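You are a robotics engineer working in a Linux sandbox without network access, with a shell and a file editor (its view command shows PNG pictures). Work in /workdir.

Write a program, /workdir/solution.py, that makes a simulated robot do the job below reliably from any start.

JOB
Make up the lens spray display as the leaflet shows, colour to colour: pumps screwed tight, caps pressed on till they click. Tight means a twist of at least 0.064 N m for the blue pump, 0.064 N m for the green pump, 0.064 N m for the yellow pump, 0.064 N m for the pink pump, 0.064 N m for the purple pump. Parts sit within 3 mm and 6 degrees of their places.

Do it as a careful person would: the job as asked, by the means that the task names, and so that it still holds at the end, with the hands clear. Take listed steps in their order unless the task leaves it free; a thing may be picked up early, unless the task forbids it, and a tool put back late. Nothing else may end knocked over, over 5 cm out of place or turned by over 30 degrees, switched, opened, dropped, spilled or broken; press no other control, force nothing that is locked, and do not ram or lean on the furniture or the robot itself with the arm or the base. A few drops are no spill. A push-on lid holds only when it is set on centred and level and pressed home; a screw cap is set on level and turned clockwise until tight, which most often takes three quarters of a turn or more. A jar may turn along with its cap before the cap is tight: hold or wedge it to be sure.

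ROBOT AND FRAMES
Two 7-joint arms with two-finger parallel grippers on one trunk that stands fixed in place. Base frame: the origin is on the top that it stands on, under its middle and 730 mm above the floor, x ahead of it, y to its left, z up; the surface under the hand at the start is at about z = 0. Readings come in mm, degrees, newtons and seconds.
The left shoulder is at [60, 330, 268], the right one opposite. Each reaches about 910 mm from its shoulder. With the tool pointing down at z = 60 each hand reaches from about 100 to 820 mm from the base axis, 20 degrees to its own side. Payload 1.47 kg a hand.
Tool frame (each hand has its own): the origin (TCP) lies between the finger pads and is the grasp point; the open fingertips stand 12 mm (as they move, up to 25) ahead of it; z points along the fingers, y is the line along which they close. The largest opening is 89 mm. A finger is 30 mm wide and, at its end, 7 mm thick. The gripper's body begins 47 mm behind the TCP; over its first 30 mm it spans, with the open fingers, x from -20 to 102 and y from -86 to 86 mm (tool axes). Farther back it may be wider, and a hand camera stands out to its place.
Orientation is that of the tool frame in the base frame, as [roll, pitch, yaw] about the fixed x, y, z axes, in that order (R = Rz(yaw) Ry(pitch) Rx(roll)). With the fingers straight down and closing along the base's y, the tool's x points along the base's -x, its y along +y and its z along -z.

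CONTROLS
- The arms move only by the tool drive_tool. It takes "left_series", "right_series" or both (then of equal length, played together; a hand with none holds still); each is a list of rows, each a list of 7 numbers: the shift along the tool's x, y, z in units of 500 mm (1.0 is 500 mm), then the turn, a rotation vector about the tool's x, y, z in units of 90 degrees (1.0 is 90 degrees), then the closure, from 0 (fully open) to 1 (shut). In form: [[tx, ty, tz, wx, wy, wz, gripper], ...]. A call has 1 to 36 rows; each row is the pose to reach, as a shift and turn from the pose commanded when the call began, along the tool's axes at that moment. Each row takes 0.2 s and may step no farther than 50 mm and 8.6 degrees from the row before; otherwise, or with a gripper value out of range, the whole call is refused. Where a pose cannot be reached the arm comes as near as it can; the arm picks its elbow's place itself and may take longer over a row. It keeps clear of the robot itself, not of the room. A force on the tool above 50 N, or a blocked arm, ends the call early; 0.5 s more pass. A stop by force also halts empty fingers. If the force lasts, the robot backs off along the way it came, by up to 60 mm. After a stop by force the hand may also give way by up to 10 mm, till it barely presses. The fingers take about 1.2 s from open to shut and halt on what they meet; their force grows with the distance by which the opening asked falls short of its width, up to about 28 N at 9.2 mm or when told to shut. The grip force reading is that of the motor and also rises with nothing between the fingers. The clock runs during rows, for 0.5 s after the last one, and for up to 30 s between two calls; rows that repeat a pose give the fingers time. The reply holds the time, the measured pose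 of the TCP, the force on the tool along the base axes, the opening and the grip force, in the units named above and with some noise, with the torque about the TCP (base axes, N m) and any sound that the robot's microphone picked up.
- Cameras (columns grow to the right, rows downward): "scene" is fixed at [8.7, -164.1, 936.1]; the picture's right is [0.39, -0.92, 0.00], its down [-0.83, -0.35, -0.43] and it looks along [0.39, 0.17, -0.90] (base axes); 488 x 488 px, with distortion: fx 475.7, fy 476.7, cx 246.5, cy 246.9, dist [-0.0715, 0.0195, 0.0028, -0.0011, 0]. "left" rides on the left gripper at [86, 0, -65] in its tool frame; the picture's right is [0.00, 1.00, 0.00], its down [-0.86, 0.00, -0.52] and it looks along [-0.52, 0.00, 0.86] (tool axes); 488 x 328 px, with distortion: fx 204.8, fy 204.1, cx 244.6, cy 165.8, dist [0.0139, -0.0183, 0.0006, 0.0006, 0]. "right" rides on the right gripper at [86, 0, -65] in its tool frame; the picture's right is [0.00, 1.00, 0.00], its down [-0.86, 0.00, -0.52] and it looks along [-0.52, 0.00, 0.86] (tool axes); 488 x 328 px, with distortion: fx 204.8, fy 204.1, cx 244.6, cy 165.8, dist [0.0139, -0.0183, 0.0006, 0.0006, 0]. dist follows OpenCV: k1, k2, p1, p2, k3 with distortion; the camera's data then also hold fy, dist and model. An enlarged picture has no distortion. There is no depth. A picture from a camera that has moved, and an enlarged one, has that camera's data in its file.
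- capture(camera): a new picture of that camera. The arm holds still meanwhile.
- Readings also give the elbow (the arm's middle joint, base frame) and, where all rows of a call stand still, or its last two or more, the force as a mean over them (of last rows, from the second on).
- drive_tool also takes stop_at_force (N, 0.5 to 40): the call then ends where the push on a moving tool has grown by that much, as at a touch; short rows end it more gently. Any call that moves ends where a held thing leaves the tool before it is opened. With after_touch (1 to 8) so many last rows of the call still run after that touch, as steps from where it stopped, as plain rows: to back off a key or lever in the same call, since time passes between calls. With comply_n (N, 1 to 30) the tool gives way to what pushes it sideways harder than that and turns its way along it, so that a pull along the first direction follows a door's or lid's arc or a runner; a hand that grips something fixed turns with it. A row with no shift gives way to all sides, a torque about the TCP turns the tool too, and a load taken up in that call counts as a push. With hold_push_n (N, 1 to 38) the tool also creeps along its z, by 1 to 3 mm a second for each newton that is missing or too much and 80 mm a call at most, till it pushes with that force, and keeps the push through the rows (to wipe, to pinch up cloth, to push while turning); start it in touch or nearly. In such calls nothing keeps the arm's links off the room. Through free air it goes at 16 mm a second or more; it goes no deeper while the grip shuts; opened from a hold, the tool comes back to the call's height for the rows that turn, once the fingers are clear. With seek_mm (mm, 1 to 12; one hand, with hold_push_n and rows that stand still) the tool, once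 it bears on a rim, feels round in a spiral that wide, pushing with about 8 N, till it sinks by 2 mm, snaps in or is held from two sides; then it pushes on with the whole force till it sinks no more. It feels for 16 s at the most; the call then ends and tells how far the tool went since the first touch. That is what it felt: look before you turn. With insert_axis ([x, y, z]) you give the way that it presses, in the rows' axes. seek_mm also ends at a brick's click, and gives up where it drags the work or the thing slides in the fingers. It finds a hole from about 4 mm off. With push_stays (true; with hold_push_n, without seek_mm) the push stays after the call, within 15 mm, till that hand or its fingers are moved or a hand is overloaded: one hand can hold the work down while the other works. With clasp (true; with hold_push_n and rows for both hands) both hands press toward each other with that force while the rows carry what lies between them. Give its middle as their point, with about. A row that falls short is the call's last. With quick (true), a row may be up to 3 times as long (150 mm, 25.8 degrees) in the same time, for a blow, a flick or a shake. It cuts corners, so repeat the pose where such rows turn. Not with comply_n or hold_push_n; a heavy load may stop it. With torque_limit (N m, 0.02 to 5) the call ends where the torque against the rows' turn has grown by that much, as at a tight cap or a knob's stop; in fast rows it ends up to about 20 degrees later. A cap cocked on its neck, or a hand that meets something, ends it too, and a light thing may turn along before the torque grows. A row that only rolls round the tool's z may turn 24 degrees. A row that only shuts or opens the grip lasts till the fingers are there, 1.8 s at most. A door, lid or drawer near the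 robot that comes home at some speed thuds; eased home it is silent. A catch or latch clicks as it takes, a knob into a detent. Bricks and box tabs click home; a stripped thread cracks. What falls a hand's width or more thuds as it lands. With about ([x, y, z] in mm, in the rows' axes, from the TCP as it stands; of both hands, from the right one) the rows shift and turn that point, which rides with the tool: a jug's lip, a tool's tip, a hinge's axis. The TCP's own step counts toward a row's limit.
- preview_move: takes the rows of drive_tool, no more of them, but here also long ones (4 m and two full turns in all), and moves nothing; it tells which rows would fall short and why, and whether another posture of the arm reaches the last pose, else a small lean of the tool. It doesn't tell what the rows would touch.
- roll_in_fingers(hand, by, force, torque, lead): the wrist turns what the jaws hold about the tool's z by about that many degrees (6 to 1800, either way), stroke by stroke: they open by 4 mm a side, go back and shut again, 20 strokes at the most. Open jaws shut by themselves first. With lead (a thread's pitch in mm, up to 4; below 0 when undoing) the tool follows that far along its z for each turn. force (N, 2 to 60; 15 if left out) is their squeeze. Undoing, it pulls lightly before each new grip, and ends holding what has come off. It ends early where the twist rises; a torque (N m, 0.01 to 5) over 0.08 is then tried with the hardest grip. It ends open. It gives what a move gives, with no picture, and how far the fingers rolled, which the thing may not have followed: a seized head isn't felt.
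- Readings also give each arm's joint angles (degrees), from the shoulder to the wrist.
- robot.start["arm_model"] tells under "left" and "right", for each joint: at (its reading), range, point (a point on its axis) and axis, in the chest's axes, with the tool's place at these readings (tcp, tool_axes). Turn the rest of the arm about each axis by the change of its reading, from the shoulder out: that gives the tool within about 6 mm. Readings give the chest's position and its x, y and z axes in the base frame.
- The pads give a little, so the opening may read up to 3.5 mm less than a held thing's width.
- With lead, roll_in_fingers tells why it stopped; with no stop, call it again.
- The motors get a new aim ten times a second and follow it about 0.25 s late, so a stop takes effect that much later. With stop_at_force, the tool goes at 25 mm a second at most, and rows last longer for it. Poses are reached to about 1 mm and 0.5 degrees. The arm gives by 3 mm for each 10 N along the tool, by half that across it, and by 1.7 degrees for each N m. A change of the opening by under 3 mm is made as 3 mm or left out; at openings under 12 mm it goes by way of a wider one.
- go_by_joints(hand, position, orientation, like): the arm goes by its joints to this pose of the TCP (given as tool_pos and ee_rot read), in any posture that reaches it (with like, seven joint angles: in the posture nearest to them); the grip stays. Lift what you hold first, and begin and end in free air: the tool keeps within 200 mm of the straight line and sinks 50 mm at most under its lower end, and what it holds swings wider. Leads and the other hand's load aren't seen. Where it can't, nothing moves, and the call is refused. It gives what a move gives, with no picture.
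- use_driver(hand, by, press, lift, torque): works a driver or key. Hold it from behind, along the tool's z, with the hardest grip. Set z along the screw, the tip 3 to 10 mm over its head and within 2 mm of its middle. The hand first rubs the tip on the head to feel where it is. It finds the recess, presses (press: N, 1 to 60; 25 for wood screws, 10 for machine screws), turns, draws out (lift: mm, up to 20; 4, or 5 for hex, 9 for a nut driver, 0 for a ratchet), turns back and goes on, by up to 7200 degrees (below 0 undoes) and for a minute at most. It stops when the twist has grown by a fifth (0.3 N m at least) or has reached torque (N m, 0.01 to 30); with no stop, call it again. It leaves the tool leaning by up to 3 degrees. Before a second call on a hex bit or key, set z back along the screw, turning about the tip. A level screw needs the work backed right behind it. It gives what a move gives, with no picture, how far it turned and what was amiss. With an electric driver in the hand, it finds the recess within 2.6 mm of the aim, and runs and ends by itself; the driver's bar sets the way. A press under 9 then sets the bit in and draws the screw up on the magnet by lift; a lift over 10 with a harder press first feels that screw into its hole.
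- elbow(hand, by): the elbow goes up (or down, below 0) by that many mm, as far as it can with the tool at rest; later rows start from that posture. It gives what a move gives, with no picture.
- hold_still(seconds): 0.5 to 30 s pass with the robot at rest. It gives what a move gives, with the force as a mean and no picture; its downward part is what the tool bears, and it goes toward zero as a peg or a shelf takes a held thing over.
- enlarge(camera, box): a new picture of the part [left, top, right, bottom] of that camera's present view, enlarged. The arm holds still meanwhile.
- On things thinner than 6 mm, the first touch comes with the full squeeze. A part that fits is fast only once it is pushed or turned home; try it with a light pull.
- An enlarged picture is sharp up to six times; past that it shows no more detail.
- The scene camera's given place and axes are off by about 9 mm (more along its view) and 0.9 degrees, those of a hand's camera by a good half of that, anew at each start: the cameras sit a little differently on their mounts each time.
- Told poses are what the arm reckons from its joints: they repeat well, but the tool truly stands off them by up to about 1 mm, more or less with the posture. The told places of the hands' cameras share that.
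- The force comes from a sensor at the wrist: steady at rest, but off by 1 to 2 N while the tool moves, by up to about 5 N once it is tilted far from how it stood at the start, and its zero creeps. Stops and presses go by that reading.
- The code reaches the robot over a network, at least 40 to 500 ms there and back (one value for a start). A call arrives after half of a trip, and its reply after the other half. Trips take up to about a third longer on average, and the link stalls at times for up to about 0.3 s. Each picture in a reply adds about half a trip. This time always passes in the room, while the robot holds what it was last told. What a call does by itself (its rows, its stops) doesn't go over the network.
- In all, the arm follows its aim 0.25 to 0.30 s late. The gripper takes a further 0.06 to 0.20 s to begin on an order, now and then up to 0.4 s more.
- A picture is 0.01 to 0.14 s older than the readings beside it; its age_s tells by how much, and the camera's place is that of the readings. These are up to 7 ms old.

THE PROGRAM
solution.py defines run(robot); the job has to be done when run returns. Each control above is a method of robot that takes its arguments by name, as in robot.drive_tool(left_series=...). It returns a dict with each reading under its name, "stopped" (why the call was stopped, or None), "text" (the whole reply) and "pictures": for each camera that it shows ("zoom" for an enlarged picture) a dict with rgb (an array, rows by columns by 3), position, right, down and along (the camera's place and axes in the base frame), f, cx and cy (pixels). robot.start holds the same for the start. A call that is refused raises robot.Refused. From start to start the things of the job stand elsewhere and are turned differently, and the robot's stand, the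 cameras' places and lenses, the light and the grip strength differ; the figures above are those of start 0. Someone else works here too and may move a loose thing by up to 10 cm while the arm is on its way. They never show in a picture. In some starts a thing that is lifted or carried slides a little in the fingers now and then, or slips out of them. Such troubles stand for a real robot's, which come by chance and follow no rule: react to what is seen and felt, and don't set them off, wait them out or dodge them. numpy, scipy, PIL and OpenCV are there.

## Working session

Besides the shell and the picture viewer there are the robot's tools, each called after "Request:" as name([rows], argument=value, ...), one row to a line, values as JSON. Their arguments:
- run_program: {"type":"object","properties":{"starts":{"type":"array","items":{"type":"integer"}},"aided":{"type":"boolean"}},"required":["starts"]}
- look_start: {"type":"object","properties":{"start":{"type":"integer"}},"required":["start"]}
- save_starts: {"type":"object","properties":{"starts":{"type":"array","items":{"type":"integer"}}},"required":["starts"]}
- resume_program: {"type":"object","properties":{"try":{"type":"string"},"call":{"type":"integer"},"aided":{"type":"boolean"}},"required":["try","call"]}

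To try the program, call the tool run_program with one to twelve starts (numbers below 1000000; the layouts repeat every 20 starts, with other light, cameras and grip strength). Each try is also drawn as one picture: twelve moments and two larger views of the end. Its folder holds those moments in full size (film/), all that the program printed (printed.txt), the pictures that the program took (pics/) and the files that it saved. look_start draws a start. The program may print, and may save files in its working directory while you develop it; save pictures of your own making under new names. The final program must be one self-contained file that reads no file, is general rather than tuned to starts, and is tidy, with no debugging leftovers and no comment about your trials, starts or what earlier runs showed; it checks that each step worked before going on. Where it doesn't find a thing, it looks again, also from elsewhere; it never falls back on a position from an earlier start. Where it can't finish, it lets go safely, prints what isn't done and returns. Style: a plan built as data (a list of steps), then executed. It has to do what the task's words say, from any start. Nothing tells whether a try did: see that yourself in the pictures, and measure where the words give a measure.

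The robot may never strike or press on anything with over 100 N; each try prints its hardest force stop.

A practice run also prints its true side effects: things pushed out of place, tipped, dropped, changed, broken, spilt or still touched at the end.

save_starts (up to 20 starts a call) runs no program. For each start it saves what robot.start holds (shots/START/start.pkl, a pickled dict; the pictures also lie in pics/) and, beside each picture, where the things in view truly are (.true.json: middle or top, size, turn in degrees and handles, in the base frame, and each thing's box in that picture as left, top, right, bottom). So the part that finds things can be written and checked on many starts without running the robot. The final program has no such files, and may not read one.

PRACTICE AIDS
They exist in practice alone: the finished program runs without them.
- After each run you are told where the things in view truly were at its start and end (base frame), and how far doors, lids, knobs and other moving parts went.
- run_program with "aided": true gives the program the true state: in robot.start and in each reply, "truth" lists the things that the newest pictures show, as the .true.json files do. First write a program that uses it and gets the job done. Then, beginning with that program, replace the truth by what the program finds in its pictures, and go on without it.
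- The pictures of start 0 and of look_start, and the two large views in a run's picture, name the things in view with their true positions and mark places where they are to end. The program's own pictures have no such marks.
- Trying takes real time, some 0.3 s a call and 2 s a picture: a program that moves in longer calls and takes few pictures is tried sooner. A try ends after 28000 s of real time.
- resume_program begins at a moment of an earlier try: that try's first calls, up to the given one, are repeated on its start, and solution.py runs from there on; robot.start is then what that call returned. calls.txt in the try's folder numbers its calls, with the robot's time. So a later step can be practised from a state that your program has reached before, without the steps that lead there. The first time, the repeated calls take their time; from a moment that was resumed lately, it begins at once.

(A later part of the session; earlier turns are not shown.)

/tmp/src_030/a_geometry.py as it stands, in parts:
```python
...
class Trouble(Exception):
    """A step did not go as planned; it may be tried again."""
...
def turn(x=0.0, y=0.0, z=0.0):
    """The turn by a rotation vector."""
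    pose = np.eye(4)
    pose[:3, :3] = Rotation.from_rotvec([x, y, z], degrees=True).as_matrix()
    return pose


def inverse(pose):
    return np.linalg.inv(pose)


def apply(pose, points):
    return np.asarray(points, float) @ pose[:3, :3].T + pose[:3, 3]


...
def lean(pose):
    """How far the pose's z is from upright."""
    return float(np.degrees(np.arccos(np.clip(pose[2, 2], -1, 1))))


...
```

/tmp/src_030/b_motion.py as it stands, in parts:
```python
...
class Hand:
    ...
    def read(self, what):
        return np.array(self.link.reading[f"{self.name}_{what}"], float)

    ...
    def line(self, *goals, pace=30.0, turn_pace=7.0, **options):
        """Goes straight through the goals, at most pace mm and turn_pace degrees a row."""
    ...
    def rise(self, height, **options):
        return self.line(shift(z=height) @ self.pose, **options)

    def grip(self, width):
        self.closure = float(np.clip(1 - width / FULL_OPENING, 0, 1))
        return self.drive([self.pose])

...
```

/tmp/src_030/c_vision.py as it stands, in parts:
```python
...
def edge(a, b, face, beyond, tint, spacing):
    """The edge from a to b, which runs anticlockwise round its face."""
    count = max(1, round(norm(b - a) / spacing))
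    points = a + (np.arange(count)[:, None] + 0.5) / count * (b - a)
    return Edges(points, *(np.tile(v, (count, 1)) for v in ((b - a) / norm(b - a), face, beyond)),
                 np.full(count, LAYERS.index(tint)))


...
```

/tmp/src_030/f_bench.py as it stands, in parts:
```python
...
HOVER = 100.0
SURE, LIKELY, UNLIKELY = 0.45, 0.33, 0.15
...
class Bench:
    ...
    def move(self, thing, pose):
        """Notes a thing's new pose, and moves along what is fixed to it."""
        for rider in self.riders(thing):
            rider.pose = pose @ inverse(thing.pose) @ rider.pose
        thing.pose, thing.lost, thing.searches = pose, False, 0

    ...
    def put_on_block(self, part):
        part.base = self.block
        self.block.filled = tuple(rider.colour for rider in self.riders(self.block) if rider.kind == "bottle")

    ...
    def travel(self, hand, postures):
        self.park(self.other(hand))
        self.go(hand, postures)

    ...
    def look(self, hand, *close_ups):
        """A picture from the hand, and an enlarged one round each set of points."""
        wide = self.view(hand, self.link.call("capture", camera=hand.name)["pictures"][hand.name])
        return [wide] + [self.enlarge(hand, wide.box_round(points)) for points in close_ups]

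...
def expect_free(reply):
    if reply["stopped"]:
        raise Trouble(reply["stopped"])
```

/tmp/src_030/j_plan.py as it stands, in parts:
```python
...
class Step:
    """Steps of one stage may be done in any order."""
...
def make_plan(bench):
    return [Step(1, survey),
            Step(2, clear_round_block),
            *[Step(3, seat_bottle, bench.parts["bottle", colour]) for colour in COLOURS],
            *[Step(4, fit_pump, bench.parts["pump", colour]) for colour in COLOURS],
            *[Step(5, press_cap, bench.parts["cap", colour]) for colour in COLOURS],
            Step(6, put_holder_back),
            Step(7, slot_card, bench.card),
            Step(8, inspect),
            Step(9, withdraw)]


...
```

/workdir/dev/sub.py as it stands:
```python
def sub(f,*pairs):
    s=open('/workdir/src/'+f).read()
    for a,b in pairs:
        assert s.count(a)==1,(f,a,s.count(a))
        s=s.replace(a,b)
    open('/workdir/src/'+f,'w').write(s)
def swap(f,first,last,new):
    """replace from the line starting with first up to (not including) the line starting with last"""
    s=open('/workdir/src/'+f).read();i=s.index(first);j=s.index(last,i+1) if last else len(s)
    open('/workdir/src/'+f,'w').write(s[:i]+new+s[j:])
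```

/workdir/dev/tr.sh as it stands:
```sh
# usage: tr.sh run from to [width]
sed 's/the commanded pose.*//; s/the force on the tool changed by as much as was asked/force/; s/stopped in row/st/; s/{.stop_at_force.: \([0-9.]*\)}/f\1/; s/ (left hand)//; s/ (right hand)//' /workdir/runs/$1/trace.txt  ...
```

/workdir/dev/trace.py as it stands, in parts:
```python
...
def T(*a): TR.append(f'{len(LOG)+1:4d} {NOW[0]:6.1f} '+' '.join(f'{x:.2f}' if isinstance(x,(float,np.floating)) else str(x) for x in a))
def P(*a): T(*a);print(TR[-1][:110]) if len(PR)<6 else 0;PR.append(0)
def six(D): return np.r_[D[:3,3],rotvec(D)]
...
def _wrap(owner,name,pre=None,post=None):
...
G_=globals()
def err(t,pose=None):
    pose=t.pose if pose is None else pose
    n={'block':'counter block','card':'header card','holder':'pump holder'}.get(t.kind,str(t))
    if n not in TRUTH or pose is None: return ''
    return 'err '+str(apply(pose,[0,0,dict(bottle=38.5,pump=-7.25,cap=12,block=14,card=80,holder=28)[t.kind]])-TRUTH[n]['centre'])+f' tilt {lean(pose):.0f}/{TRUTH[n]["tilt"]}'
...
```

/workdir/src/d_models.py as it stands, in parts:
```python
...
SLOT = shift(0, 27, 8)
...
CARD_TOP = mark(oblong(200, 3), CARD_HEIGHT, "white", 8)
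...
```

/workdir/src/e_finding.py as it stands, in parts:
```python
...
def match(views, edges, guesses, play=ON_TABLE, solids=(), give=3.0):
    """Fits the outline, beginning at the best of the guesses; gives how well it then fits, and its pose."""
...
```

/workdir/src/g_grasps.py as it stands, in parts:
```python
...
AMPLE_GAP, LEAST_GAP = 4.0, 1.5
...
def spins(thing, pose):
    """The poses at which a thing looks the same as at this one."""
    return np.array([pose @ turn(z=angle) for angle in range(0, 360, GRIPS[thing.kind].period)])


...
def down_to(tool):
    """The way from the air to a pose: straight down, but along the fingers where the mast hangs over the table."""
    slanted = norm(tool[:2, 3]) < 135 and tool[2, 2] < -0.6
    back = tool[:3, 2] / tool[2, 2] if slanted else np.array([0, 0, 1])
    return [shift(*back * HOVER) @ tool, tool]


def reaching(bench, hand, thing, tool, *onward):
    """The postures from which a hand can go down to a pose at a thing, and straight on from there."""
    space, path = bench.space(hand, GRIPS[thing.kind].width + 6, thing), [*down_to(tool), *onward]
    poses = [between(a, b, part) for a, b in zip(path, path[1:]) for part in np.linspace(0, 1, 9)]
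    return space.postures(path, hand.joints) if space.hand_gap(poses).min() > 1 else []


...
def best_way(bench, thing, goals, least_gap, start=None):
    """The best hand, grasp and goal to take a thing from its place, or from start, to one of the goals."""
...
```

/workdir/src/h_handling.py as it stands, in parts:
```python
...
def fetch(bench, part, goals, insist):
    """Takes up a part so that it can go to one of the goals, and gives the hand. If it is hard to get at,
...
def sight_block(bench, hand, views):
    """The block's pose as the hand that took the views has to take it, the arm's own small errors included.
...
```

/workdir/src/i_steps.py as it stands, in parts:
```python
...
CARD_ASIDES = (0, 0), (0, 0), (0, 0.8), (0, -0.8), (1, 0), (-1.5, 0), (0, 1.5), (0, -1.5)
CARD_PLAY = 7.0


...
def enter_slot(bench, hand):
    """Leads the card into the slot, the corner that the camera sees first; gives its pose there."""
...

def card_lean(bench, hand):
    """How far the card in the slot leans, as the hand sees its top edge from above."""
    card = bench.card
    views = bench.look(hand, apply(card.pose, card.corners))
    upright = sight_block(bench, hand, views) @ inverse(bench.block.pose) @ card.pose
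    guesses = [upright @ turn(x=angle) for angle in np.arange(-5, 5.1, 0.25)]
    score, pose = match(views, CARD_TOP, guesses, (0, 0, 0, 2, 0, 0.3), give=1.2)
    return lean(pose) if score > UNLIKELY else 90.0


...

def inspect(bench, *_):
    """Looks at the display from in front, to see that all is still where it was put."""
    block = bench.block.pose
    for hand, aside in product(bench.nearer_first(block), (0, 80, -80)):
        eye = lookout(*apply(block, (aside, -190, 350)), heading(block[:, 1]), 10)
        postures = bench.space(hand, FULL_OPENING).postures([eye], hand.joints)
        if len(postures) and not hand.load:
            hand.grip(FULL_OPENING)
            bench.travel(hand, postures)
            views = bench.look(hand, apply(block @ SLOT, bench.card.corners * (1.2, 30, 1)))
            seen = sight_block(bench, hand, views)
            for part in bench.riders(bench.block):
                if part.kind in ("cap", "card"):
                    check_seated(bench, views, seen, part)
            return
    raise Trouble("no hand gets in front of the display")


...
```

```bash
cd /workdir; cat > /tmp/e2.py <<'E'
exec(open('/workdir/dev/sub.py').read())
swap('i_steps.py','def card_lean(','def inspect(','''def leave_upright(hand):
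    """The slot has play, so the fingers open only a little and leave the card balanced on its edge."""
    hand.grip(CARD_PLAY)
    for height, pace in ((1, 0.2), (35, 4), (HOVER - 36, 30)):
        expect_free(hand.rise(height, pace=pace))


def slot_card(bench, card, insist):
    hand = fetch(bench, card, spins(card, bench.block.pose @ SLOT), insist)
    bench.move(card, enter_slot(bench, hand))
    bench.put_on_block(card)
    hand.load = None
    leave_upright(hand)


def right_card(bench, *_):
    """Looks from above whether the card stands upright in the slot, and sets it so if it leans."""
    card = bench.card
    way = card.base and best_way(bench, card, card.pose[None], LEAST_GAP)
    if not way:
        raise Trouble("the card is not in the slot")
    hand = way.hand
    bench.travel(hand, reaching(bench, hand, card, card.pose @ way.grasp))
    for _ in range(3):
        hand.grip(CARD_OPENING)
        views = bench.look(hand, apply(card.pose, card.corners))
        upright = sight_block(bench, hand, views) @ inverse(bench.block.pose) @ card.pose
        guesses = [upright @ turn(x=angle) for angle in np.arange(-5, 5.1, 0.25)]
        score, pose = match(views, CARD_TOP, guesses, (0, 0, 0, 2, 0, 0.3), give=1.2)
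        if score > UNLIKELY and lean(pose) < 1.3:
            return
        expect_free(hand.line(*down_to(upright @ way.grasp), stop_at_force=4))
        hand.grip(0)
        leave_upright(hand)
    raise Trouble("the card does not stand upright")


''')
sub('i_steps.py',('CARD_PLAY = 7.0\n','CARD_OPENING = 36.0\nCARD_PLAY = 7.0\n'))
sub('j_plan.py',('''            Step(8, inspect),
            Step(9, withdraw)]''','''            Step(8, right_card),
            Step(9, inspect),
            Step(10, withdraw)]'''))
E
python3 /tmp/e2.py; cat >> dev/trace.py <<'E'
_wrap(G_,'square_card',lambda h,p:h.grasp,lambda r,s,h,p:T('  squared',six(h.grasp@inverse(s)),TRUTH.get('header card')))
_wrap(G_,'sight_card',lambda h,v:h.grasp,lambda r,s,h,v:T('  corner',six(s@inverse(h.grasp)),err(h.load,h.load_pose)))
_wrap(G_,'leave_upright',None,lambda r,s,h:T('  left',h.width))
_wrap(G_,'match',None,lambda r,s,v,e,*a:e is CARD_TOP and P('  top',r[0],lean(r[1]),TRUTH.get('header card',{}).get('tilt')))
E
cat > dev/x_card.py <<'E'
_plan2=make_plan
def make_plan(b): return [s for s in _plan2(b) if s.stage in(1,7,8,9)]
MOST_TRIES=2
E
bash dev/build.sh "$(cat dev/x_card.py)"
```

```text
(no output)
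```

Request:
run_program(starts=[53,55,56,62,65,67,69,70], aided=true)

```text
start 53: the program ran to its end; ended at 146 s after 72 calls; force stops 0; side effects: none; picture: runs/032_start53/film.png
truly, at the start (base frame, mm): counter block middle [402.0, 15.0, 14.0], turned -93.0 degrees; blue bottle middle [324.0, 267.0, 39.0], turned 134.0 degrees; green bottle middle [502.0, 201.0, 39.0], turned -10.0 degrees; yellow bottle middle [166.0, 160.0, 39.0], turned 122.0 degrees; pink bottle middle [267.0, 261.0, 39.0], turned 161.0 degrees; purple bottle middle [498.0, 300.0, 39.0], turned -147.0 degrees; header card middle [396.0, -205.0, 83.0], turned -18.0 degrees; blue pump middle [316.0, -51.0, 12.0], turned -104.0 degrees; blue cap middle [294.0, 55.0, 12.0], turned 161.0 degrees; green pump middle [425.0, 217.0, 12.0], turned 109.0 degrees; green cap middle [240.0, -221.0, 12.0], turned 130.0 degrees; yellow pump middle [189.0, 52.0, 12.0], turned -40.0 degrees; yellow cap middle [262.0, 5.0, 12.0], turned 71.0 degrees; pink pump middle [339.0, 207.0, 12.0], turned -51.0 degrees; pink cap middle [233.0, -115.0, 12.0], turned 152.0 degrees; purple pump middle [143.0, -83.0, 12.0], turned 15.0 degrees
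truly, at the end (base frame, mm): counter block middle [402.0, 15.0, 14.0], turned -93.0 degrees; blue bottle middle [324.0, 267.0, 39.0], turned 134.0 degrees; green bottle middle [502.0, 201.0, 39.0], turned -10.0 degrees; yellow bottle middle [166.0, 160.0, 39.0], turned 122.0 degrees; pink bottle middle [267.0, 261.0, 39.0], turned 161.0 degrees; purple bottle middle [498.0, 300.0, 39.0], turned -147.0 degrees; header card middle [429.0, 14.0, 88.0], turned -93.0 degrees; blue pump middle [316.0, -51.0, 12.0], turned -104.0 degrees; blue cap middle [294.0, 55.0, 12.0], turned 161.0 degrees; green pump middle [425.0, 217.0, 12.0], turned 109.0 degrees; green cap middle [240.0, -221.0, 12.0], turned 130.0 degrees; yellow pump middle [189.0, 52.0, 12.0], turned -40.0 degrees; yellow cap middle [262.0, 5.0, 12.0], turned 71.0 degrees; pink pump middle [339.0, 207.0, 12.0], turned -51.0 degrees; pink cap middle [233.0, -115.0, 12.0], turned 152.0 degrees; purple pump middle [143.0, -83.0, 12.0], turned 15.0 degrees
  60  125.7   top 0.82 1.78 2
  69  141.1   top 0.94 0.33 0
The display is made up.
calls 72 t 146.0 cpu 54 seeks 0

start 55: the program ran to its end; ended at 160 s after 71 calls; force stops 0; side effects: none; picture: runs/032_start55/film.png
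truly, at the start (base frame, mm): counter block middle [384.0, -121.0, 14.0], turned -88.0 degrees; blue bottle middle [311.0, 146.0, 39.0], turned -130.0 degrees; green bottle middle [267.0, 244.0, 39.0], turned 72.0 degrees; yellow bottle middle [125.0, 190.0, 39.0], turned -13.0 degrees; pink bottle middle [278.0, 32.0, 39.0], turned 154.0 degrees; purple bottle middle [145.0, 63.0, 39.0], turned 10.0 degrees; header card middle [437.0, -303.0, 83.0], turned 0.0 degrees; blue pump middle [303.0, 100.0, 12.0], turned 0.0 degrees; blue cap middle [127.0, -24.0, 12.0], turned 31.0 degrees; green pump middle [262.0, -99.0, 12.0], turned -98.0 degrees; green cap middle [309.0, -20.0, 12.0], turned -157.0 degrees; yellow pump middle [536.0, -126.0, 49.0], turned 57.0 degrees; yellow cap middle [249.0, -175.0, 12.0], turned 153.0 degrees; pink pump middle [213.0, 164.0, 12.0], turned 145.0 degrees; pink cap middle [460.0, -244.0, 12.0], turned 24.0 degrees; purple pump middle [458.0, 35.0, 12.0], turned 91.0 degrees
truly, at the end (base frame, mm): counter block middle [384.0, -121.0, 14.0], turned -89.0 degrees; blue bottle middle [311.0, 146.0, 39.0], turned -130.0 degrees; green bottle middle [267.0, 244.0, 39.0], turned 72.0 degrees; yellow bottle middle [125.0, 190.0, 39.0], turned -13.0 degrees; pink bottle middle [278.0, 32.0, 39.0], turned 154.0 degrees; purple bottle middle [145.0, 63.0, 39.0], turned 10.0 degrees; header card middle [409.0, -120.0, 88.0], turned -89.0 degrees; blue pump middle [303.0, 100.0, 12.0], turned 0.0 degrees; blue cap middle [127.0, -24.0, 12.0], turned 31.0 degrees; green pump middle [262.0, -99.0, 12.0], turned -98.0 degrees; green cap middle [309.0, -20.0, 12.0], turned -157.0 degrees; yellow pump middle [536.0, -126.0, 49.0], turned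 57.0 degrees; yellow cap middle [249.0, -175.0, 12.0], turned 153.0 degrees; pink pump middle [213.0, 164.0, 12.0], turned 145.0 degrees; pink cap middle [460.0, -244.0, 12.0], turned 24.0 degrees; purple pump middle [458.0, 35.0, 12.0], turned 91.0 degrees
  59  135.9   top 0.89 2.44 2
  68  153.5   top 0.93 0.85 1
The display is made up.
calls 71 t 159.0 cpu 60 seeks 0

start 56: the program ran to its end; ended at 128 s after 63 calls; force stops 0; side effects: none; picture: runs/032_start56/film.png
truly, at the start (base frame, mm): counter block middle [331.0, 2.0, 14.0], turned -91.0 degrees; blue bottle middle [382.0, 208.0, 39.0], turned 159.0 degrees; green bottle middle [220.0, -44.0, 39.0], turned -46.0 degrees; yellow bottle middle [317.0, 201.0, 39.0], turned 35.0 degrees; pink bottle middle [140.0, -32.0, 39.0], turned -172.0 degrees; purple bottle middle [202.0, 314.0, 39.0], turned -50.0 degrees; header card middle [399.0, -230.0, 83.0], turned -9.0 degrees; blue pump middle [454.0, 219.0, 12.0], turned 71.0 degrees; blue cap middle [112.0, 39.0, 12.0], turned 106.0 degrees; green pump middle [221.0, -196.0, 12.0], turned -22.0 degrees; green cap middle [256.0, 60.0, 12.0], turned -86.0 degrees; yellow pump middle [207.0, 37.0, 12.0], turned 101.0 degrees; yellow cap middle [199.0, -107.0, 12.0], turned -154.0 degrees; pink pump middle [408.0, -36.0, 12.0], turned 83.0 degrees; pink cap middle [209.0, 264.0, 12.0], turned -34.0 degrees; purple pump middle [235.0, 200.0, 12.0], turned -14.0 degrees
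truly, at the end (base frame, mm): counter block middle [331.0, 2.0, 14.0], turned -91.0 degrees; blue bottle middle [382.0, 208.0, 39.0], turned 159.0 degrees; green bottle middle [220.0, -44.0, 39.0], turned -46.0 degrees; yellow bottle middle [317.0, 201.0, 39.0], turned 35.0 degrees; pink bottle middle [140.0, -32.0, 39.0], turned -172.0 degrees; purple bottle middle [202.0, 314.0, 39.0], turned -50.0 degrees; header card middle [358.0, 3.0, 88.0], turned -91.0 degrees; blue pump middle [454.0, 219.0, 12.0], turned 71.0 degrees; blue cap middle [112.0, 39.0, 12.0], turned 106.0 degrees; green pump middle [221.0, -196.0, 12.0], turned -22.0 degrees; green cap middle [256.0, 60.0, 12.0], turned -86.0 degrees; yellow pump middle [207.0, 37.0, 12.0], turned 101.0 degrees; yellow cap middle [199.0, -107.0, 12.0], turned -154.0 degrees; pink pump middle [408.0, -36.0, 12.0], turned 83.0 degrees; pink cap middle [209.0, 264.0, 12.0], turned -34.0 degrees; purple pump middle [235.0, 200.0, 12.0], turned -14.0 degrees
  60  122.8   top 0.94 0.18 0
The display is made up.
calls 63 t 127.4 cpu 45 seeks 0

start 62: the program ran to its end; ended at 152 s after 63 calls; force stops 0; side effects: none; picture: runs/032_start62/film.png
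truly, at the start (base frame, mm): counter block middle [330.0, -30.0, 14.0], turned -90.0 degrees; blue bottle middle [401.0, 178.0, 39.0], turned 44.0 degrees; green bottle middle [108.0, 142.0, 39.0], turned -178.0 degrees; yellow bottle middle [348.0, 221.0, 39.0], turned -76.0 degrees; pink bottle middle [445.0, 262.0, 39.0], turned 110.0 degrees; purple bottle middle [246.0, 195.0, 39.0], turned -147.0 degrees; header card middle [330.0, -253.0, 83.0], turned 0.0 degrees; blue pump middle [156.0, 211.0, 12.0], turned -24.0 degrees; blue cap middle [436.0, -311.0, 12.0], turned 51.0 degrees; green cap middle [281.0, -195.0, 12.0], turned 25.0 degrees; yellow pump middle [234.0, -15.0, 12.0], turned 3.0 degrees; yellow cap middle [243.0, 59.0, 12.0], turned -6.0 degrees; pink pump middle [410.0, 94.0, 12.0], turned -69.0 degrees; pink cap middle [154.0, -59.0, 12.0], turned 90.0 degrees; purple pump middle [106.0, -30.0, 12.0], turned -89.0 degrees; purple cap middle [164.0, 289.0, 12.0], turned 177.0 degrees
truly, at the end (base frame, mm): counter block middle [330.0, -30.0, 14.0], turned -90.0 degrees; blue bottle middle [401.0, 178.0, 39.0], turned 44.0 degrees; green bottle middle [108.0, 142.0, 39.0], turned -178.0 degrees; yellow bottle middle [348.0, 221.0, 39.0], turned -76.0 degrees; pink bottle middle [445.0, 262.0, 39.0], turned 110.0 degrees; purple bottle middle [246.0, 195.0, 39.0], turned -147.0 degrees; header card middle [357.0, -30.0, 88.0], turned 90.0 degrees; blue pump middle [156.0, 211.0, 12.0], turned -24.0 degrees; blue cap middle [436.0, -311.0, 12.0], turned 51.0 degrees; green pump middle [171.0, -241.0, 12.0], turned 77.0 degrees; green cap middle [281.0, -195.0, 12.0], turned 25.0 degrees; yellow pump middle [234.0, -15.0, 12.0],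 turned 3.0 degrees; yellow cap middle [243.0, 59.0, 12.0], turned -6.0 degrees; pink pump middle [410.0, 94.0, 12.0], turned -69.0 degrees; pink cap middle [154.0, -59.0, 12.0], turned 90.0 degrees; purple pump middle [106.0, -30.0, 12.0], turned -89.0 degrees
  60  145.0   top 0.95 0.23 0
The display is made up.
calls 63 t 150.7 cpu 51 seeks 0

start 65: the program ran to its end; ended at 135 s after 62 calls; force stops 0; side effects: none; picture: runs/032_start65/film.png
truly, at the start (base frame, mm): counter block middle [380.0, 20.0, 14.0], turned -90.0 degrees; blue bottle middle [399.0, 271.0, 39.0], turned 64.0 degrees; green bottle middle [323.0, 291.0, 39.0], turned 85.0 degrees; yellow bottle middle [296.0, 82.0, 39.0], turned -170.0 degrees; pink bottle middle [260.0, 280.0, 39.0], turned -81.0 degrees; purple bottle middle [480.0, 207.0, 39.0], turned -59.0 degrees; header card middle [343.0, -235.0, 83.0], turned -31.0 degrees; blue pump middle [468.0, 12.0, 12.0], turned -88.0 degrees; blue cap middle [189.0, 48.0, 12.0], turned 18.0 degrees; green pump middle [258.0, -11.0, 12.0], turned -36.0 degrees; green cap middle [189.0, -86.0, 12.0], turned -73.0 degrees; yellow pump middle [492.0, 279.0, 12.0], turned -158.0 degrees; yellow cap middle [165.0, 100.0, 12.0], turned 13.0 degrees; pink pump middle [371.0, 212.0, 12.0], turned -20.0 degrees; pink cap middle [448.0, 131.0, 12.0], turned 65.0 degrees; purple pump middle [269.0, 158.0, 12.0], turned 138.0 degrees
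truly, at the end (base frame, mm): counter block middle [380.0, 20.0, 14.0], turned -90.0 degrees; blue bottle middle [399.0, 271.0, 39.0], turned 64.0 degrees; green bottle middle [323.0, 291.0, 39.0], turned 85.0 degrees; yellow bottle middle [296.0, 82.0, 39.0], turned -170.0 degrees; pink bottle middle [260.0, 280.0, 39.0], turned -81.0 degrees; purple bottle middle [480.0, 207.0, 39.0], turned -59.0 degrees; header card middle [407.0, 21.0, 88.0], turned -90.0 degrees; blue pump middle [468.0, 12.0, 12.0], turned -88.0 degrees; blue cap middle [189.0, 48.0, 12.0], turned 18.0 degrees; green pump middle [258.0, -11.0, 12.0], turned -36.0 degrees; green cap middle [189.0, -86.0, 12.0], turned -73.0 degrees; yellow pump middle [492.0, 279.0, 12.0], turned -158.0 degrees; yellow cap middle [165.0, 100.0, 12.0], turned 13.0 degrees; pink pump middle [371.0, 212.0, 12.0], turned -20.0 degrees; pink cap middle [448.0, 131.0, 12.0], turned 65.0 degrees; purple pump middle [269.0, 158.0, 12.0], turned 138.0 degrees
  59  129.2   top 0.94 0.24 0
The display is made up.
calls 62 t 134.6 cpu 61 seeks 0

start 67: the program ran to its end; ended at 133 s after 61 calls; force stops 0; side effects: none; picture: runs/032_start67/film.png
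truly, at the start (base frame, mm): counter block middle [348.0, -13.0, 14.0], turned -99.0 degrees; blue bottle middle [327.0, 263.0, 39.0], turned 31.0 degrees; green bottle middle [247.0, 228.0, 39.0], turned 174.0 degrees; yellow bottle middle [254.0, 113.0, 39.0], turned 8.0 degrees; pink bottle middle [525.0, 270.0, 39.0], turned 47.0 degrees; purple bottle middle [444.0, 312.0, 39.0], turned -160.0 degrees; header card middle [355.0, -193.0, 83.0], turned 2.0 degrees; blue pump middle [352.0, -284.0, 12.0], turned -172.0 degrees; blue cap middle [510.0, -158.0, 12.0], turned 151.0 degrees; green pump middle [454.0, 49.0, 12.0], turned -117.0 degrees; green cap middle [171.0, -116.0, 12.0], turned -96.0 degrees; yellow pump middle [227.0, -63.0, 12.0], turned 17.0 degrees; yellow cap middle [133.0, 136.0, 12.0], turned -140.0 degrees; pink pump middle [568.0, -168.0, 12.0], turned -93.0 degrees; pink cap middle [186.0, 123.0, 12.0], turned 52.0 degrees; purple pump middle [401.0, 194.0, 12.0], turned 164.0 degrees
truly, at the end (base frame, mm): counter block middle [348.0, -13.0, 14.0], turned -99.0 degrees; blue bottle middle [327.0, 263.0, 39.0], turned 31.0 degrees; green bottle middle [247.0, 228.0, 39.0], turned 174.0 degrees; yellow bottle middle [254.0, 113.0, 39.0], turned 8.0 degrees; pink bottle middle [525.0, 270.0, 39.0], turned 47.0 degrees; purple bottle middle [444.0, 312.0, 39.0], turned -160.0 degrees; header card middle [374.0, -16.0, 88.0], turned 81.0 degrees; blue pump middle [352.0, -284.0, 12.0], turned -172.0 degrees; green pump middle [454.0, 49.0, 12.0], turned -117.0 degrees; green cap middle [171.0, -116.0, 12.0], turned -96.0 degrees; yellow pump middle [227.0, -63.0, 12.0], turned 17.0 degrees; yellow cap middle [133.0, 136.0, 12.0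], turned -140.0 degrees; pink pump middle [568.0, -168.0, 12.0], turned -93.0 degrees; pink cap middle [186.0, 123.0, 12.0], turned 52.0 degrees; purple pump middle [401.0, 194.0, 12.0], turned 164.0 degrees; purple cap middle [509.0, 195.0, 12.0], turned -160.0 degrees
  58  128.2   top 0.93 0.23 0
The display is made up.
calls 61 t 132.9 cpu 49 seeks 0

start 69: the program ran to its end; ended at 134 s after 64 calls; force stops 0; side effects: none; picture: runs/032_start69/film.png
truly, at the start (base frame, mm): counter block middle [337.0, 64.0, 14.0], turned -85.0 degrees; blue bottle middle [249.0, 211.0, 39.0], turned 134.0 degrees; green bottle middle [89.0, 241.0, 39.0], turned 87.0 degrees; yellow bottle middle [237.0, -37.0, 39.0], turned 15.0 degrees; pink bottle middle [174.0, 172.0, 39.0], turned 127.0 degrees; purple bottle middle [368.0, 244.0, 39.0], turned -120.0 degrees; header card middle [426.0, -215.0, 83.0], turned -3.0 degrees; blue pump middle [492.0, -147.0, 12.0], turned -26.0 degrees; blue cap middle [264.0, -199.0, 12.0], turned 173.0 degrees; green pump middle [495.0, 122.0, 12.0], turned 81.0 degrees; green cap middle [214.0, -158.0, 12.0], turned -55.0 degrees; yellow pump middle [423.0, -144.0, 12.0], turned -152.0 degrees; yellow cap middle [233.0, 60.0, 12.0], turned -104.0 degrees; pink pump middle [448.0, 242.0, 12.0], turned -88.0 degrees; pink cap middle [358.0, -111.0, 12.0], turned 15.0 degrees; purple pump middle [127.0, -29.0, 12.0], turned -21.0 degrees
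truly, at the end (base frame, mm): counter block middle [337.0, 64.0, 14.0], turned -85.0 degrees; blue bottle middle [249.0, 211.0, 39.0], turned 134.0 degrees; green bottle middle [89.0, 241.0, 39.0], turned 87.0 degrees; yellow bottle middle [237.0, -37.0, 39.0], turned 15.0 degrees; pink bottle middle [174.0, 172.0, 39.0], turned 127.0 degrees; purple bottle middle [368.0, 244.0, 39.0], turned -120.0 degrees; header card middle [364.0, 66.0, 88.0], turned -85.0 degrees; blue pump middle [492.0, -147.0, 12.0], turned -26.0 degrees; blue cap middle [264.0, -199.0, 12.0], turned 173.0 degrees; green pump middle [495.0, 122.0, 12.0], turned 81.0 degrees; green cap middle [214.0, -158.0, 12.0], turned -55.0 degrees; yellow pump middle [423.0, -144.0, 12.0], turned -152.0 degrees; yellow cap middle [233.0, 60.0, 12.0], turned -104.0 degrees; pink pump middle [448.0, 242.0, 12.0], turned -88.0 degrees; pink cap middle [358.0, -111.0, 12.0], turned 15.0 degrees; purple pump middle [127.0, -29.0, 12.0], turned -21.0 degrees
  61  124.7   top 0.93 0.28 0
The display is made up.
calls 64 t 133.6 cpu 67 seeks 0

start 70: the program ran to its end; ended at 165 s after 62 calls; force stops 0; side effects: none; picture: runs/032_start70/film.png
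truly, at the start (base frame, mm): counter block middle [360.0, -65.0, 14.0], turned -89.0 degrees; blue bottle middle [321.0, 156.0, 39.0], turned 178.0 degrees; green bottle middle [267.0, 115.0, 39.0], turned -92.0 degrees; yellow bottle middle [395.0, 150.0, 39.0], turned 6.0 degrees; pink bottle middle [276.0, 24.0, 39.0], turned -165.0 degrees; purple bottle middle [90.0, 91.0, 39.0], turned -98.0 degrees; header card middle [379.0, -350.0, 83.0], turned 1.0 degrees; blue pump middle [446.0, -123.0, 12.0], turned 85.0 degrees; blue cap middle [232.0, -231.0, 12.0], turned 72.0 degrees; green pump middle [386.0, -258.0, 12.0], turned -178.0 degrees; green cap middle [287.0, -68.0, 12.0], turned 99.0 degrees; yellow pump middle [445.0, 19.0, 12.0], turned 71.0 degrees; yellow cap middle [108.0, -75.0, 12.0], turned -155.0 degrees; pink pump middle [450.0, 119.0, 12.0], turned 95.0 degrees; pink cap middle [160.0, 9.0, 12.0], turned 127.0 degrees; purple pump middle [523.0, -311.0, 12.0], turned 89.0 degrees
truly, at the end (base frame, mm): counter block middle [360.0, -65.0, 14.0], turned -89.0 degrees; blue bottle middle [321.0, 156.0, 39.0], turned 178.0 degrees; green bottle middle [267.0, 115.0, 39.0], turned -92.0 degrees; yellow bottle middle [395.0, 150.0, 39.0], turned 6.0 degrees; pink bottle middle [276.0, 24.0, 39.0], turned -165.0 degrees; purple bottle middle [90.0, 91.0, 39.0], turned -98.0 degrees; header card middle [387.0, -65.0, 88.0], turned 91.0 degrees; blue pump middle [446.0, -123.0, 12.0], turned 85.0 degrees; blue cap middle [232.0, -231.0, 12.0], turned 72.0 degrees; green pump middle [386.0, -258.0, 12.0], turned -178.0 degrees; green cap middle [287.0, -68.0, 12.0], turned 99.0 degrees; yellow pump middle [445.0, 19.0, 12.0], turned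 71.0 degrees; yellow cap middle [108.0, -75.0, 12.0], turned -155.0 degrees; pink pump middle [450.0, 119.0, 12.0], turned 95.0 degrees; pink cap middle [160.0, 9.0, 12.0], turned 127.0 degrees; purple pump middle [523.0, -311.0, 12.0], turned 89.0 degrees
  59  156.4   top 0.94 0.35 0
The display is made up.
calls 62 t 163.2 cpu 64 seeks 0
```

```bash
cd /workdir; for s in 53 55; do echo == $s; bash dev/tr.sh 032_start$s 38 99 200; done; for s in 56 62 65 67 69 70; do echo == $s; bash dev/tr.sh 032_start$s 38 99 150 | grep -E "corner|squared|left |offset"; done
```

```text
== 53
  40   84.9   refind card 0.73 2 [ 1.  -0.6  0.  -0.  -0.   0.1]  err [-0.9 -1.6 -0. ] tilt 0/2
  41   90.3     r drive f5 [ 437.3 -220.5  148.1] w 26.80 F [ 0.1 -0.3  0.1] M [0.05, 0.02, 0.0] []
  42   92.0   gripped 2.90 [-0.6  0.  -0.6  0.   0.   0. ]
  45   96.2   refind block 0.67 1 [-0.5  0.4 -0.   0.  -0.  -0.3]  err [ 1.6 -0.6 -0.1] tilt 0/0
  45   96.2   sight [-0.1 -0.  -0.4  0.  -0.1 -0. ]
  46   99.9     r drive f4 [419.2 -32.3 197.4] w 2.90 F [-0.2 -0.3 -0.5] M [0.03, -0.02, 0.0] []
  47  104.0     r drive f10 [419.2 -31.4 172.9] w 2.90 F [-0.3 -0.3  0.5] M [0.1, -0.04, -0.01] ["st 17: force; 
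  47  104.0   squared [ 0.   0.  -0.1  0.   0.   0. ] {'name': 'header card', 'centre': [422.0, 12.0, 108.0], 'size': [200.0, 3.0, 160.0], 'yaw': -94.0, 'tilt': 0, 'foot_top_z': [28.0, 188.0]}
  50  105.5   corner [ 1.6 -0.3  0.   0.   0.   0. ] err [ 0.  -0.6 -0.3] tilt 2/2
  50  105.5   refind block 0.80 2 [-0.8 -0.7 -0.   0.  -0.   0.1]  err [ 1.   0.2 -0.1] tilt 0/0
  50  105.5   sight [ 0.  -0.1 -0.2 -0.  -0.1  0. ]
  51  109.6     r drive f2.5 [427.3 -35.3 171.5] w 2.90 F [-0.1 -0.3 -0.3] M [0.03, -0.02, 0.0] []
  52  112.6     r drive f3.5 [428.4 -29.3 153.2] w 2.90 F [-0.6 -0.3  1. ] M [0.2, 0.03, 0.06] ["st 12: force; 
  56  119.8   left 7.90
  56  119.8 STEP right card 1
  60  125.7   refind block 0.73 2 [ 0.2  0.2 -0.   0.   0.   0.2]  err [ 1.2 -0.  -0.1] tilt 0/0
  60  125.7   sight [ 0.1 -0.  -0.3 -0.   0.2 -0. ]
  60  125.7   top 0.82 1.78 2
  61  131.2     r drive f4 [432.5  57.6 152.3] w 36.00 F [-0.2  0.   0.1] M [0.01, -0.03, 0.0] []
  66  139.6   left 7.90
  69  141.1   refind block 0.67 2 [ 0.4 -0.4 -0.   0.   0.  -0. ]  err [ 0.8 -0.4 -0.1] tilt 0/0
  69  141.1   sight [-0.1 -0.  -0.1 -0.   0.3 -0. ]
  69  141.1   top 0.94 0.33 0
  69  141.1 STEP inspect 1
  73  146.0   refind block 0.77 2 [-0.5  0.3 -0.  -0.   0.   0. ]  err [ 1.1  0.1 -0.1] tilt 0/0
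  73  146.0   sight [-0.  -0.1 -0.1 -0.3  0.1  0. ]
  73  146.0   offset card 0.86 -1.06 None None
== 55
  39   92.2   refind card 0.80 2 [ 1.2  0.2  0.  -0.  -0.  -0. ]  err [-1.  -3.3 -0. ] tilt 0/2
  40   98.4     r drive f5 [ 480.9 -306.7  147.4] w 26.30 F [ 0.3 -0.6 -0.1] M [0.08, 0.04, -0.01] []
  41  100.0   gripped 2.90 [-0.1  0.   0.1  0.   0.   0. ]
  44  104.8   refind block 0.72 1 [-0.2  1.5 -0.   0.  -0.  -0.3]  err [ 0.7 -0.7 -0.5] tilt 0/0
  44  104.8   sight [-0.  -0.  -0.2  0.  -0.1 -0. ]
  45  108.8     r drive f4 [ 404.1 -166.5  196.3] w 2.90 F [ 0.1 -0.1 -0.6] M [-0.01, 0.01, 0.0] []
  46  113.1     r drive f10 [ 404.7 -166.3  172.2] w 2.90 F [ 0.  -0.6  0.3] M [0.02, -0.02, 0.0] ["st 18: force; 
  46  113.1   squared [0.  0.  0.3 0.  0.  0. ] {'name': 'header card', 'centre': [404.0, -122.0, 108.0], 'size': [200.0, 3.0, 160.0], 'yaw': -89.0, 'tilt': 0, 'foot_top_z': [28.0, 188.0]}
  49  114.7   corner [ 1.4  0.   0.  -0.   0.   0. ] err [ 0.  -1.1 -0.3] tilt 3/2
  49  114.7   refind block 0.85 2 [-0.3 -0.5 -0.  -0.  -0.   0.2]  err [ 0.2 -0.3 -0.5] tilt 0/0
  49  114.7   sight [-0.  -0.  -0.2 -0.  -0.1  0. ]
  50  119.6     r drive f2.5 [ 411.9 -169.9  170.2] w 2.90 F [ 0.5  0.  -0.8] M [-0.02, 0.0, 0.02] []
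  51  122.6     r drive f3.5 [ 412.3 -163.6  152.9] w 2.90 F [ 0.1  0.2 -0.2] M [0.01, 0.04, 0.02] ["st 11: force; 
  55  129.9   left 6.50
  55  129.9 STEP right card 1
  59  135.9   refind block 0.65 2 [ 0.8 -0.7 -0.   0.   0.  -0. ]  err [-0.5 -1.1 -0.5] tilt 0/0
  59  135.9   sight [ 0.4 -0.1 -0.9 -0.   0.   0. ]
  59  135.9   top 0.89 2.44 2
  60  142.1     r drive f4 [409.  -76.4 151.1] w 35.60 F [ 0.4  0.  -0.1] M [0.0, 0.05, 0.0] []
  65  151.9   left 7.20
  68  153.5   refind block 0.68 2 [-0.3 -0.2 -0.   0.   0.  -0.1]  err [-0.7 -0.8 -0.5] tilt 0/0
  68  153.5   sight [ 0.2 -0.  -0.5  0.   0.1  0. ]
  68  153.5   top 0.93 0.85 1
  68  153.5 STEP inspect 1
  72  159.0   refind block 0.71 2 [-0.7  0.3 -0.  -0.   0.   0.2]  err [-0.5 -0.1 -0.5] tilt 0/0
  72  159.0   sight [-0.   0.1 -0.5 -0.2  0.1  0. ]
  72  159.0   offset card 0.84 -1.19 None None
== 56
  47  102.0   squared [0.  0.  0.2 0.  0.  0. ] {'name': 'header card', 'centre': [349.0, 0.0, 108.0], 'size': [200.0, 3.0, 160.0], 'yaw': -91.0, 'til
  50  103.5   corner [ 2.1 -0.3  0.  -0.   0.   0. ] err [ 0.1  0.3 -0.8] tilt 3/3
  56  117.0   left 8.00
  64  127.4   offset card 0.95 -0.88 None None
== 62
  47  121.5   squared [0.  0.  0.9 0.  0.  0. ] {'name': 'header card', 'centre': [349.0, -29.0, 108.0], 'size': [200.0, 3.0, 160.0], 'yaw': 90.0, 'ti
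  50  123.1   corner [-0.8  0.1  0.  -0.   0.   0. ] err [ 0.3  1.8 -1. ] tilt 3/3
  56  138.7   left 6.50
  64  150.7   offset card 0.92 -1.17 None None
== 65
  46  107.0   squared [0.  0.  0.5 0.  0.  0. ] {'name': 'header card', 'centre': [398.0, 18.0, 108.0], 'size': [200.0, 3.0, 160.0], 'yaw': -90.0, 'ti
  49  108.6   corner [ 2.4 -0.7  0.  -0.   0.   0. ] err [ 0.2 -0.4 -0.1] tilt 3/3
  55  123.2   left 8.10
  63  134.6   offset card 0.88 -1.02 None None
== 67
  45  107.4   squared [0.  0.  2.3 0.  0.  0. ] {'name': 'header card', 'centre': [366.0, -15.0, 109.0], 'size': [200.0, 3.0, 160.0], 'yaw': 81.0, 'ti
  48  108.8   corner [ 0.6 -0.1  0.  -0.   0.   0. ] err [ 0.  -0.7 -0.6] tilt 2/1
  54  122.4   left 6.90
  62  132.9   offset card 0.82 -1.04 None None
== 69
  47  103.2   squared [0.  0.  0.1 0.  0.  0. ] {'name': 'header card', 'centre': [355.0, 65.0, 108.0], 'size': [200.0, 3.0, 160.0], 'yaw': -85.0, 'ti
  50  104.7   corner [ 1.  -0.4  0.  -0.   0.   0. ] err [-0.4 -0.1 -0.4] tilt 3/3
  56  118.3   left 7.90
  65  133.6   offset card 0.79 -1.61 None None
== 70
  46  130.8   squared [0.  0.  0.3 0.  0.  0. ] {'name': 'header card', 'centre': [379.0, -64.0, 108.0], 'size': [200.0, 3.0, 160.0], 'yaw': 91.0, 'ti
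  49  132.6   corner [-0.6 -0.2  0.  -0.   0.   0. ] err [-0.3 -0.  -0.9] tilt 3/3
  55  149.9   left 7.00
  63  163.2   offset card 0.86 -1.22 None None
```

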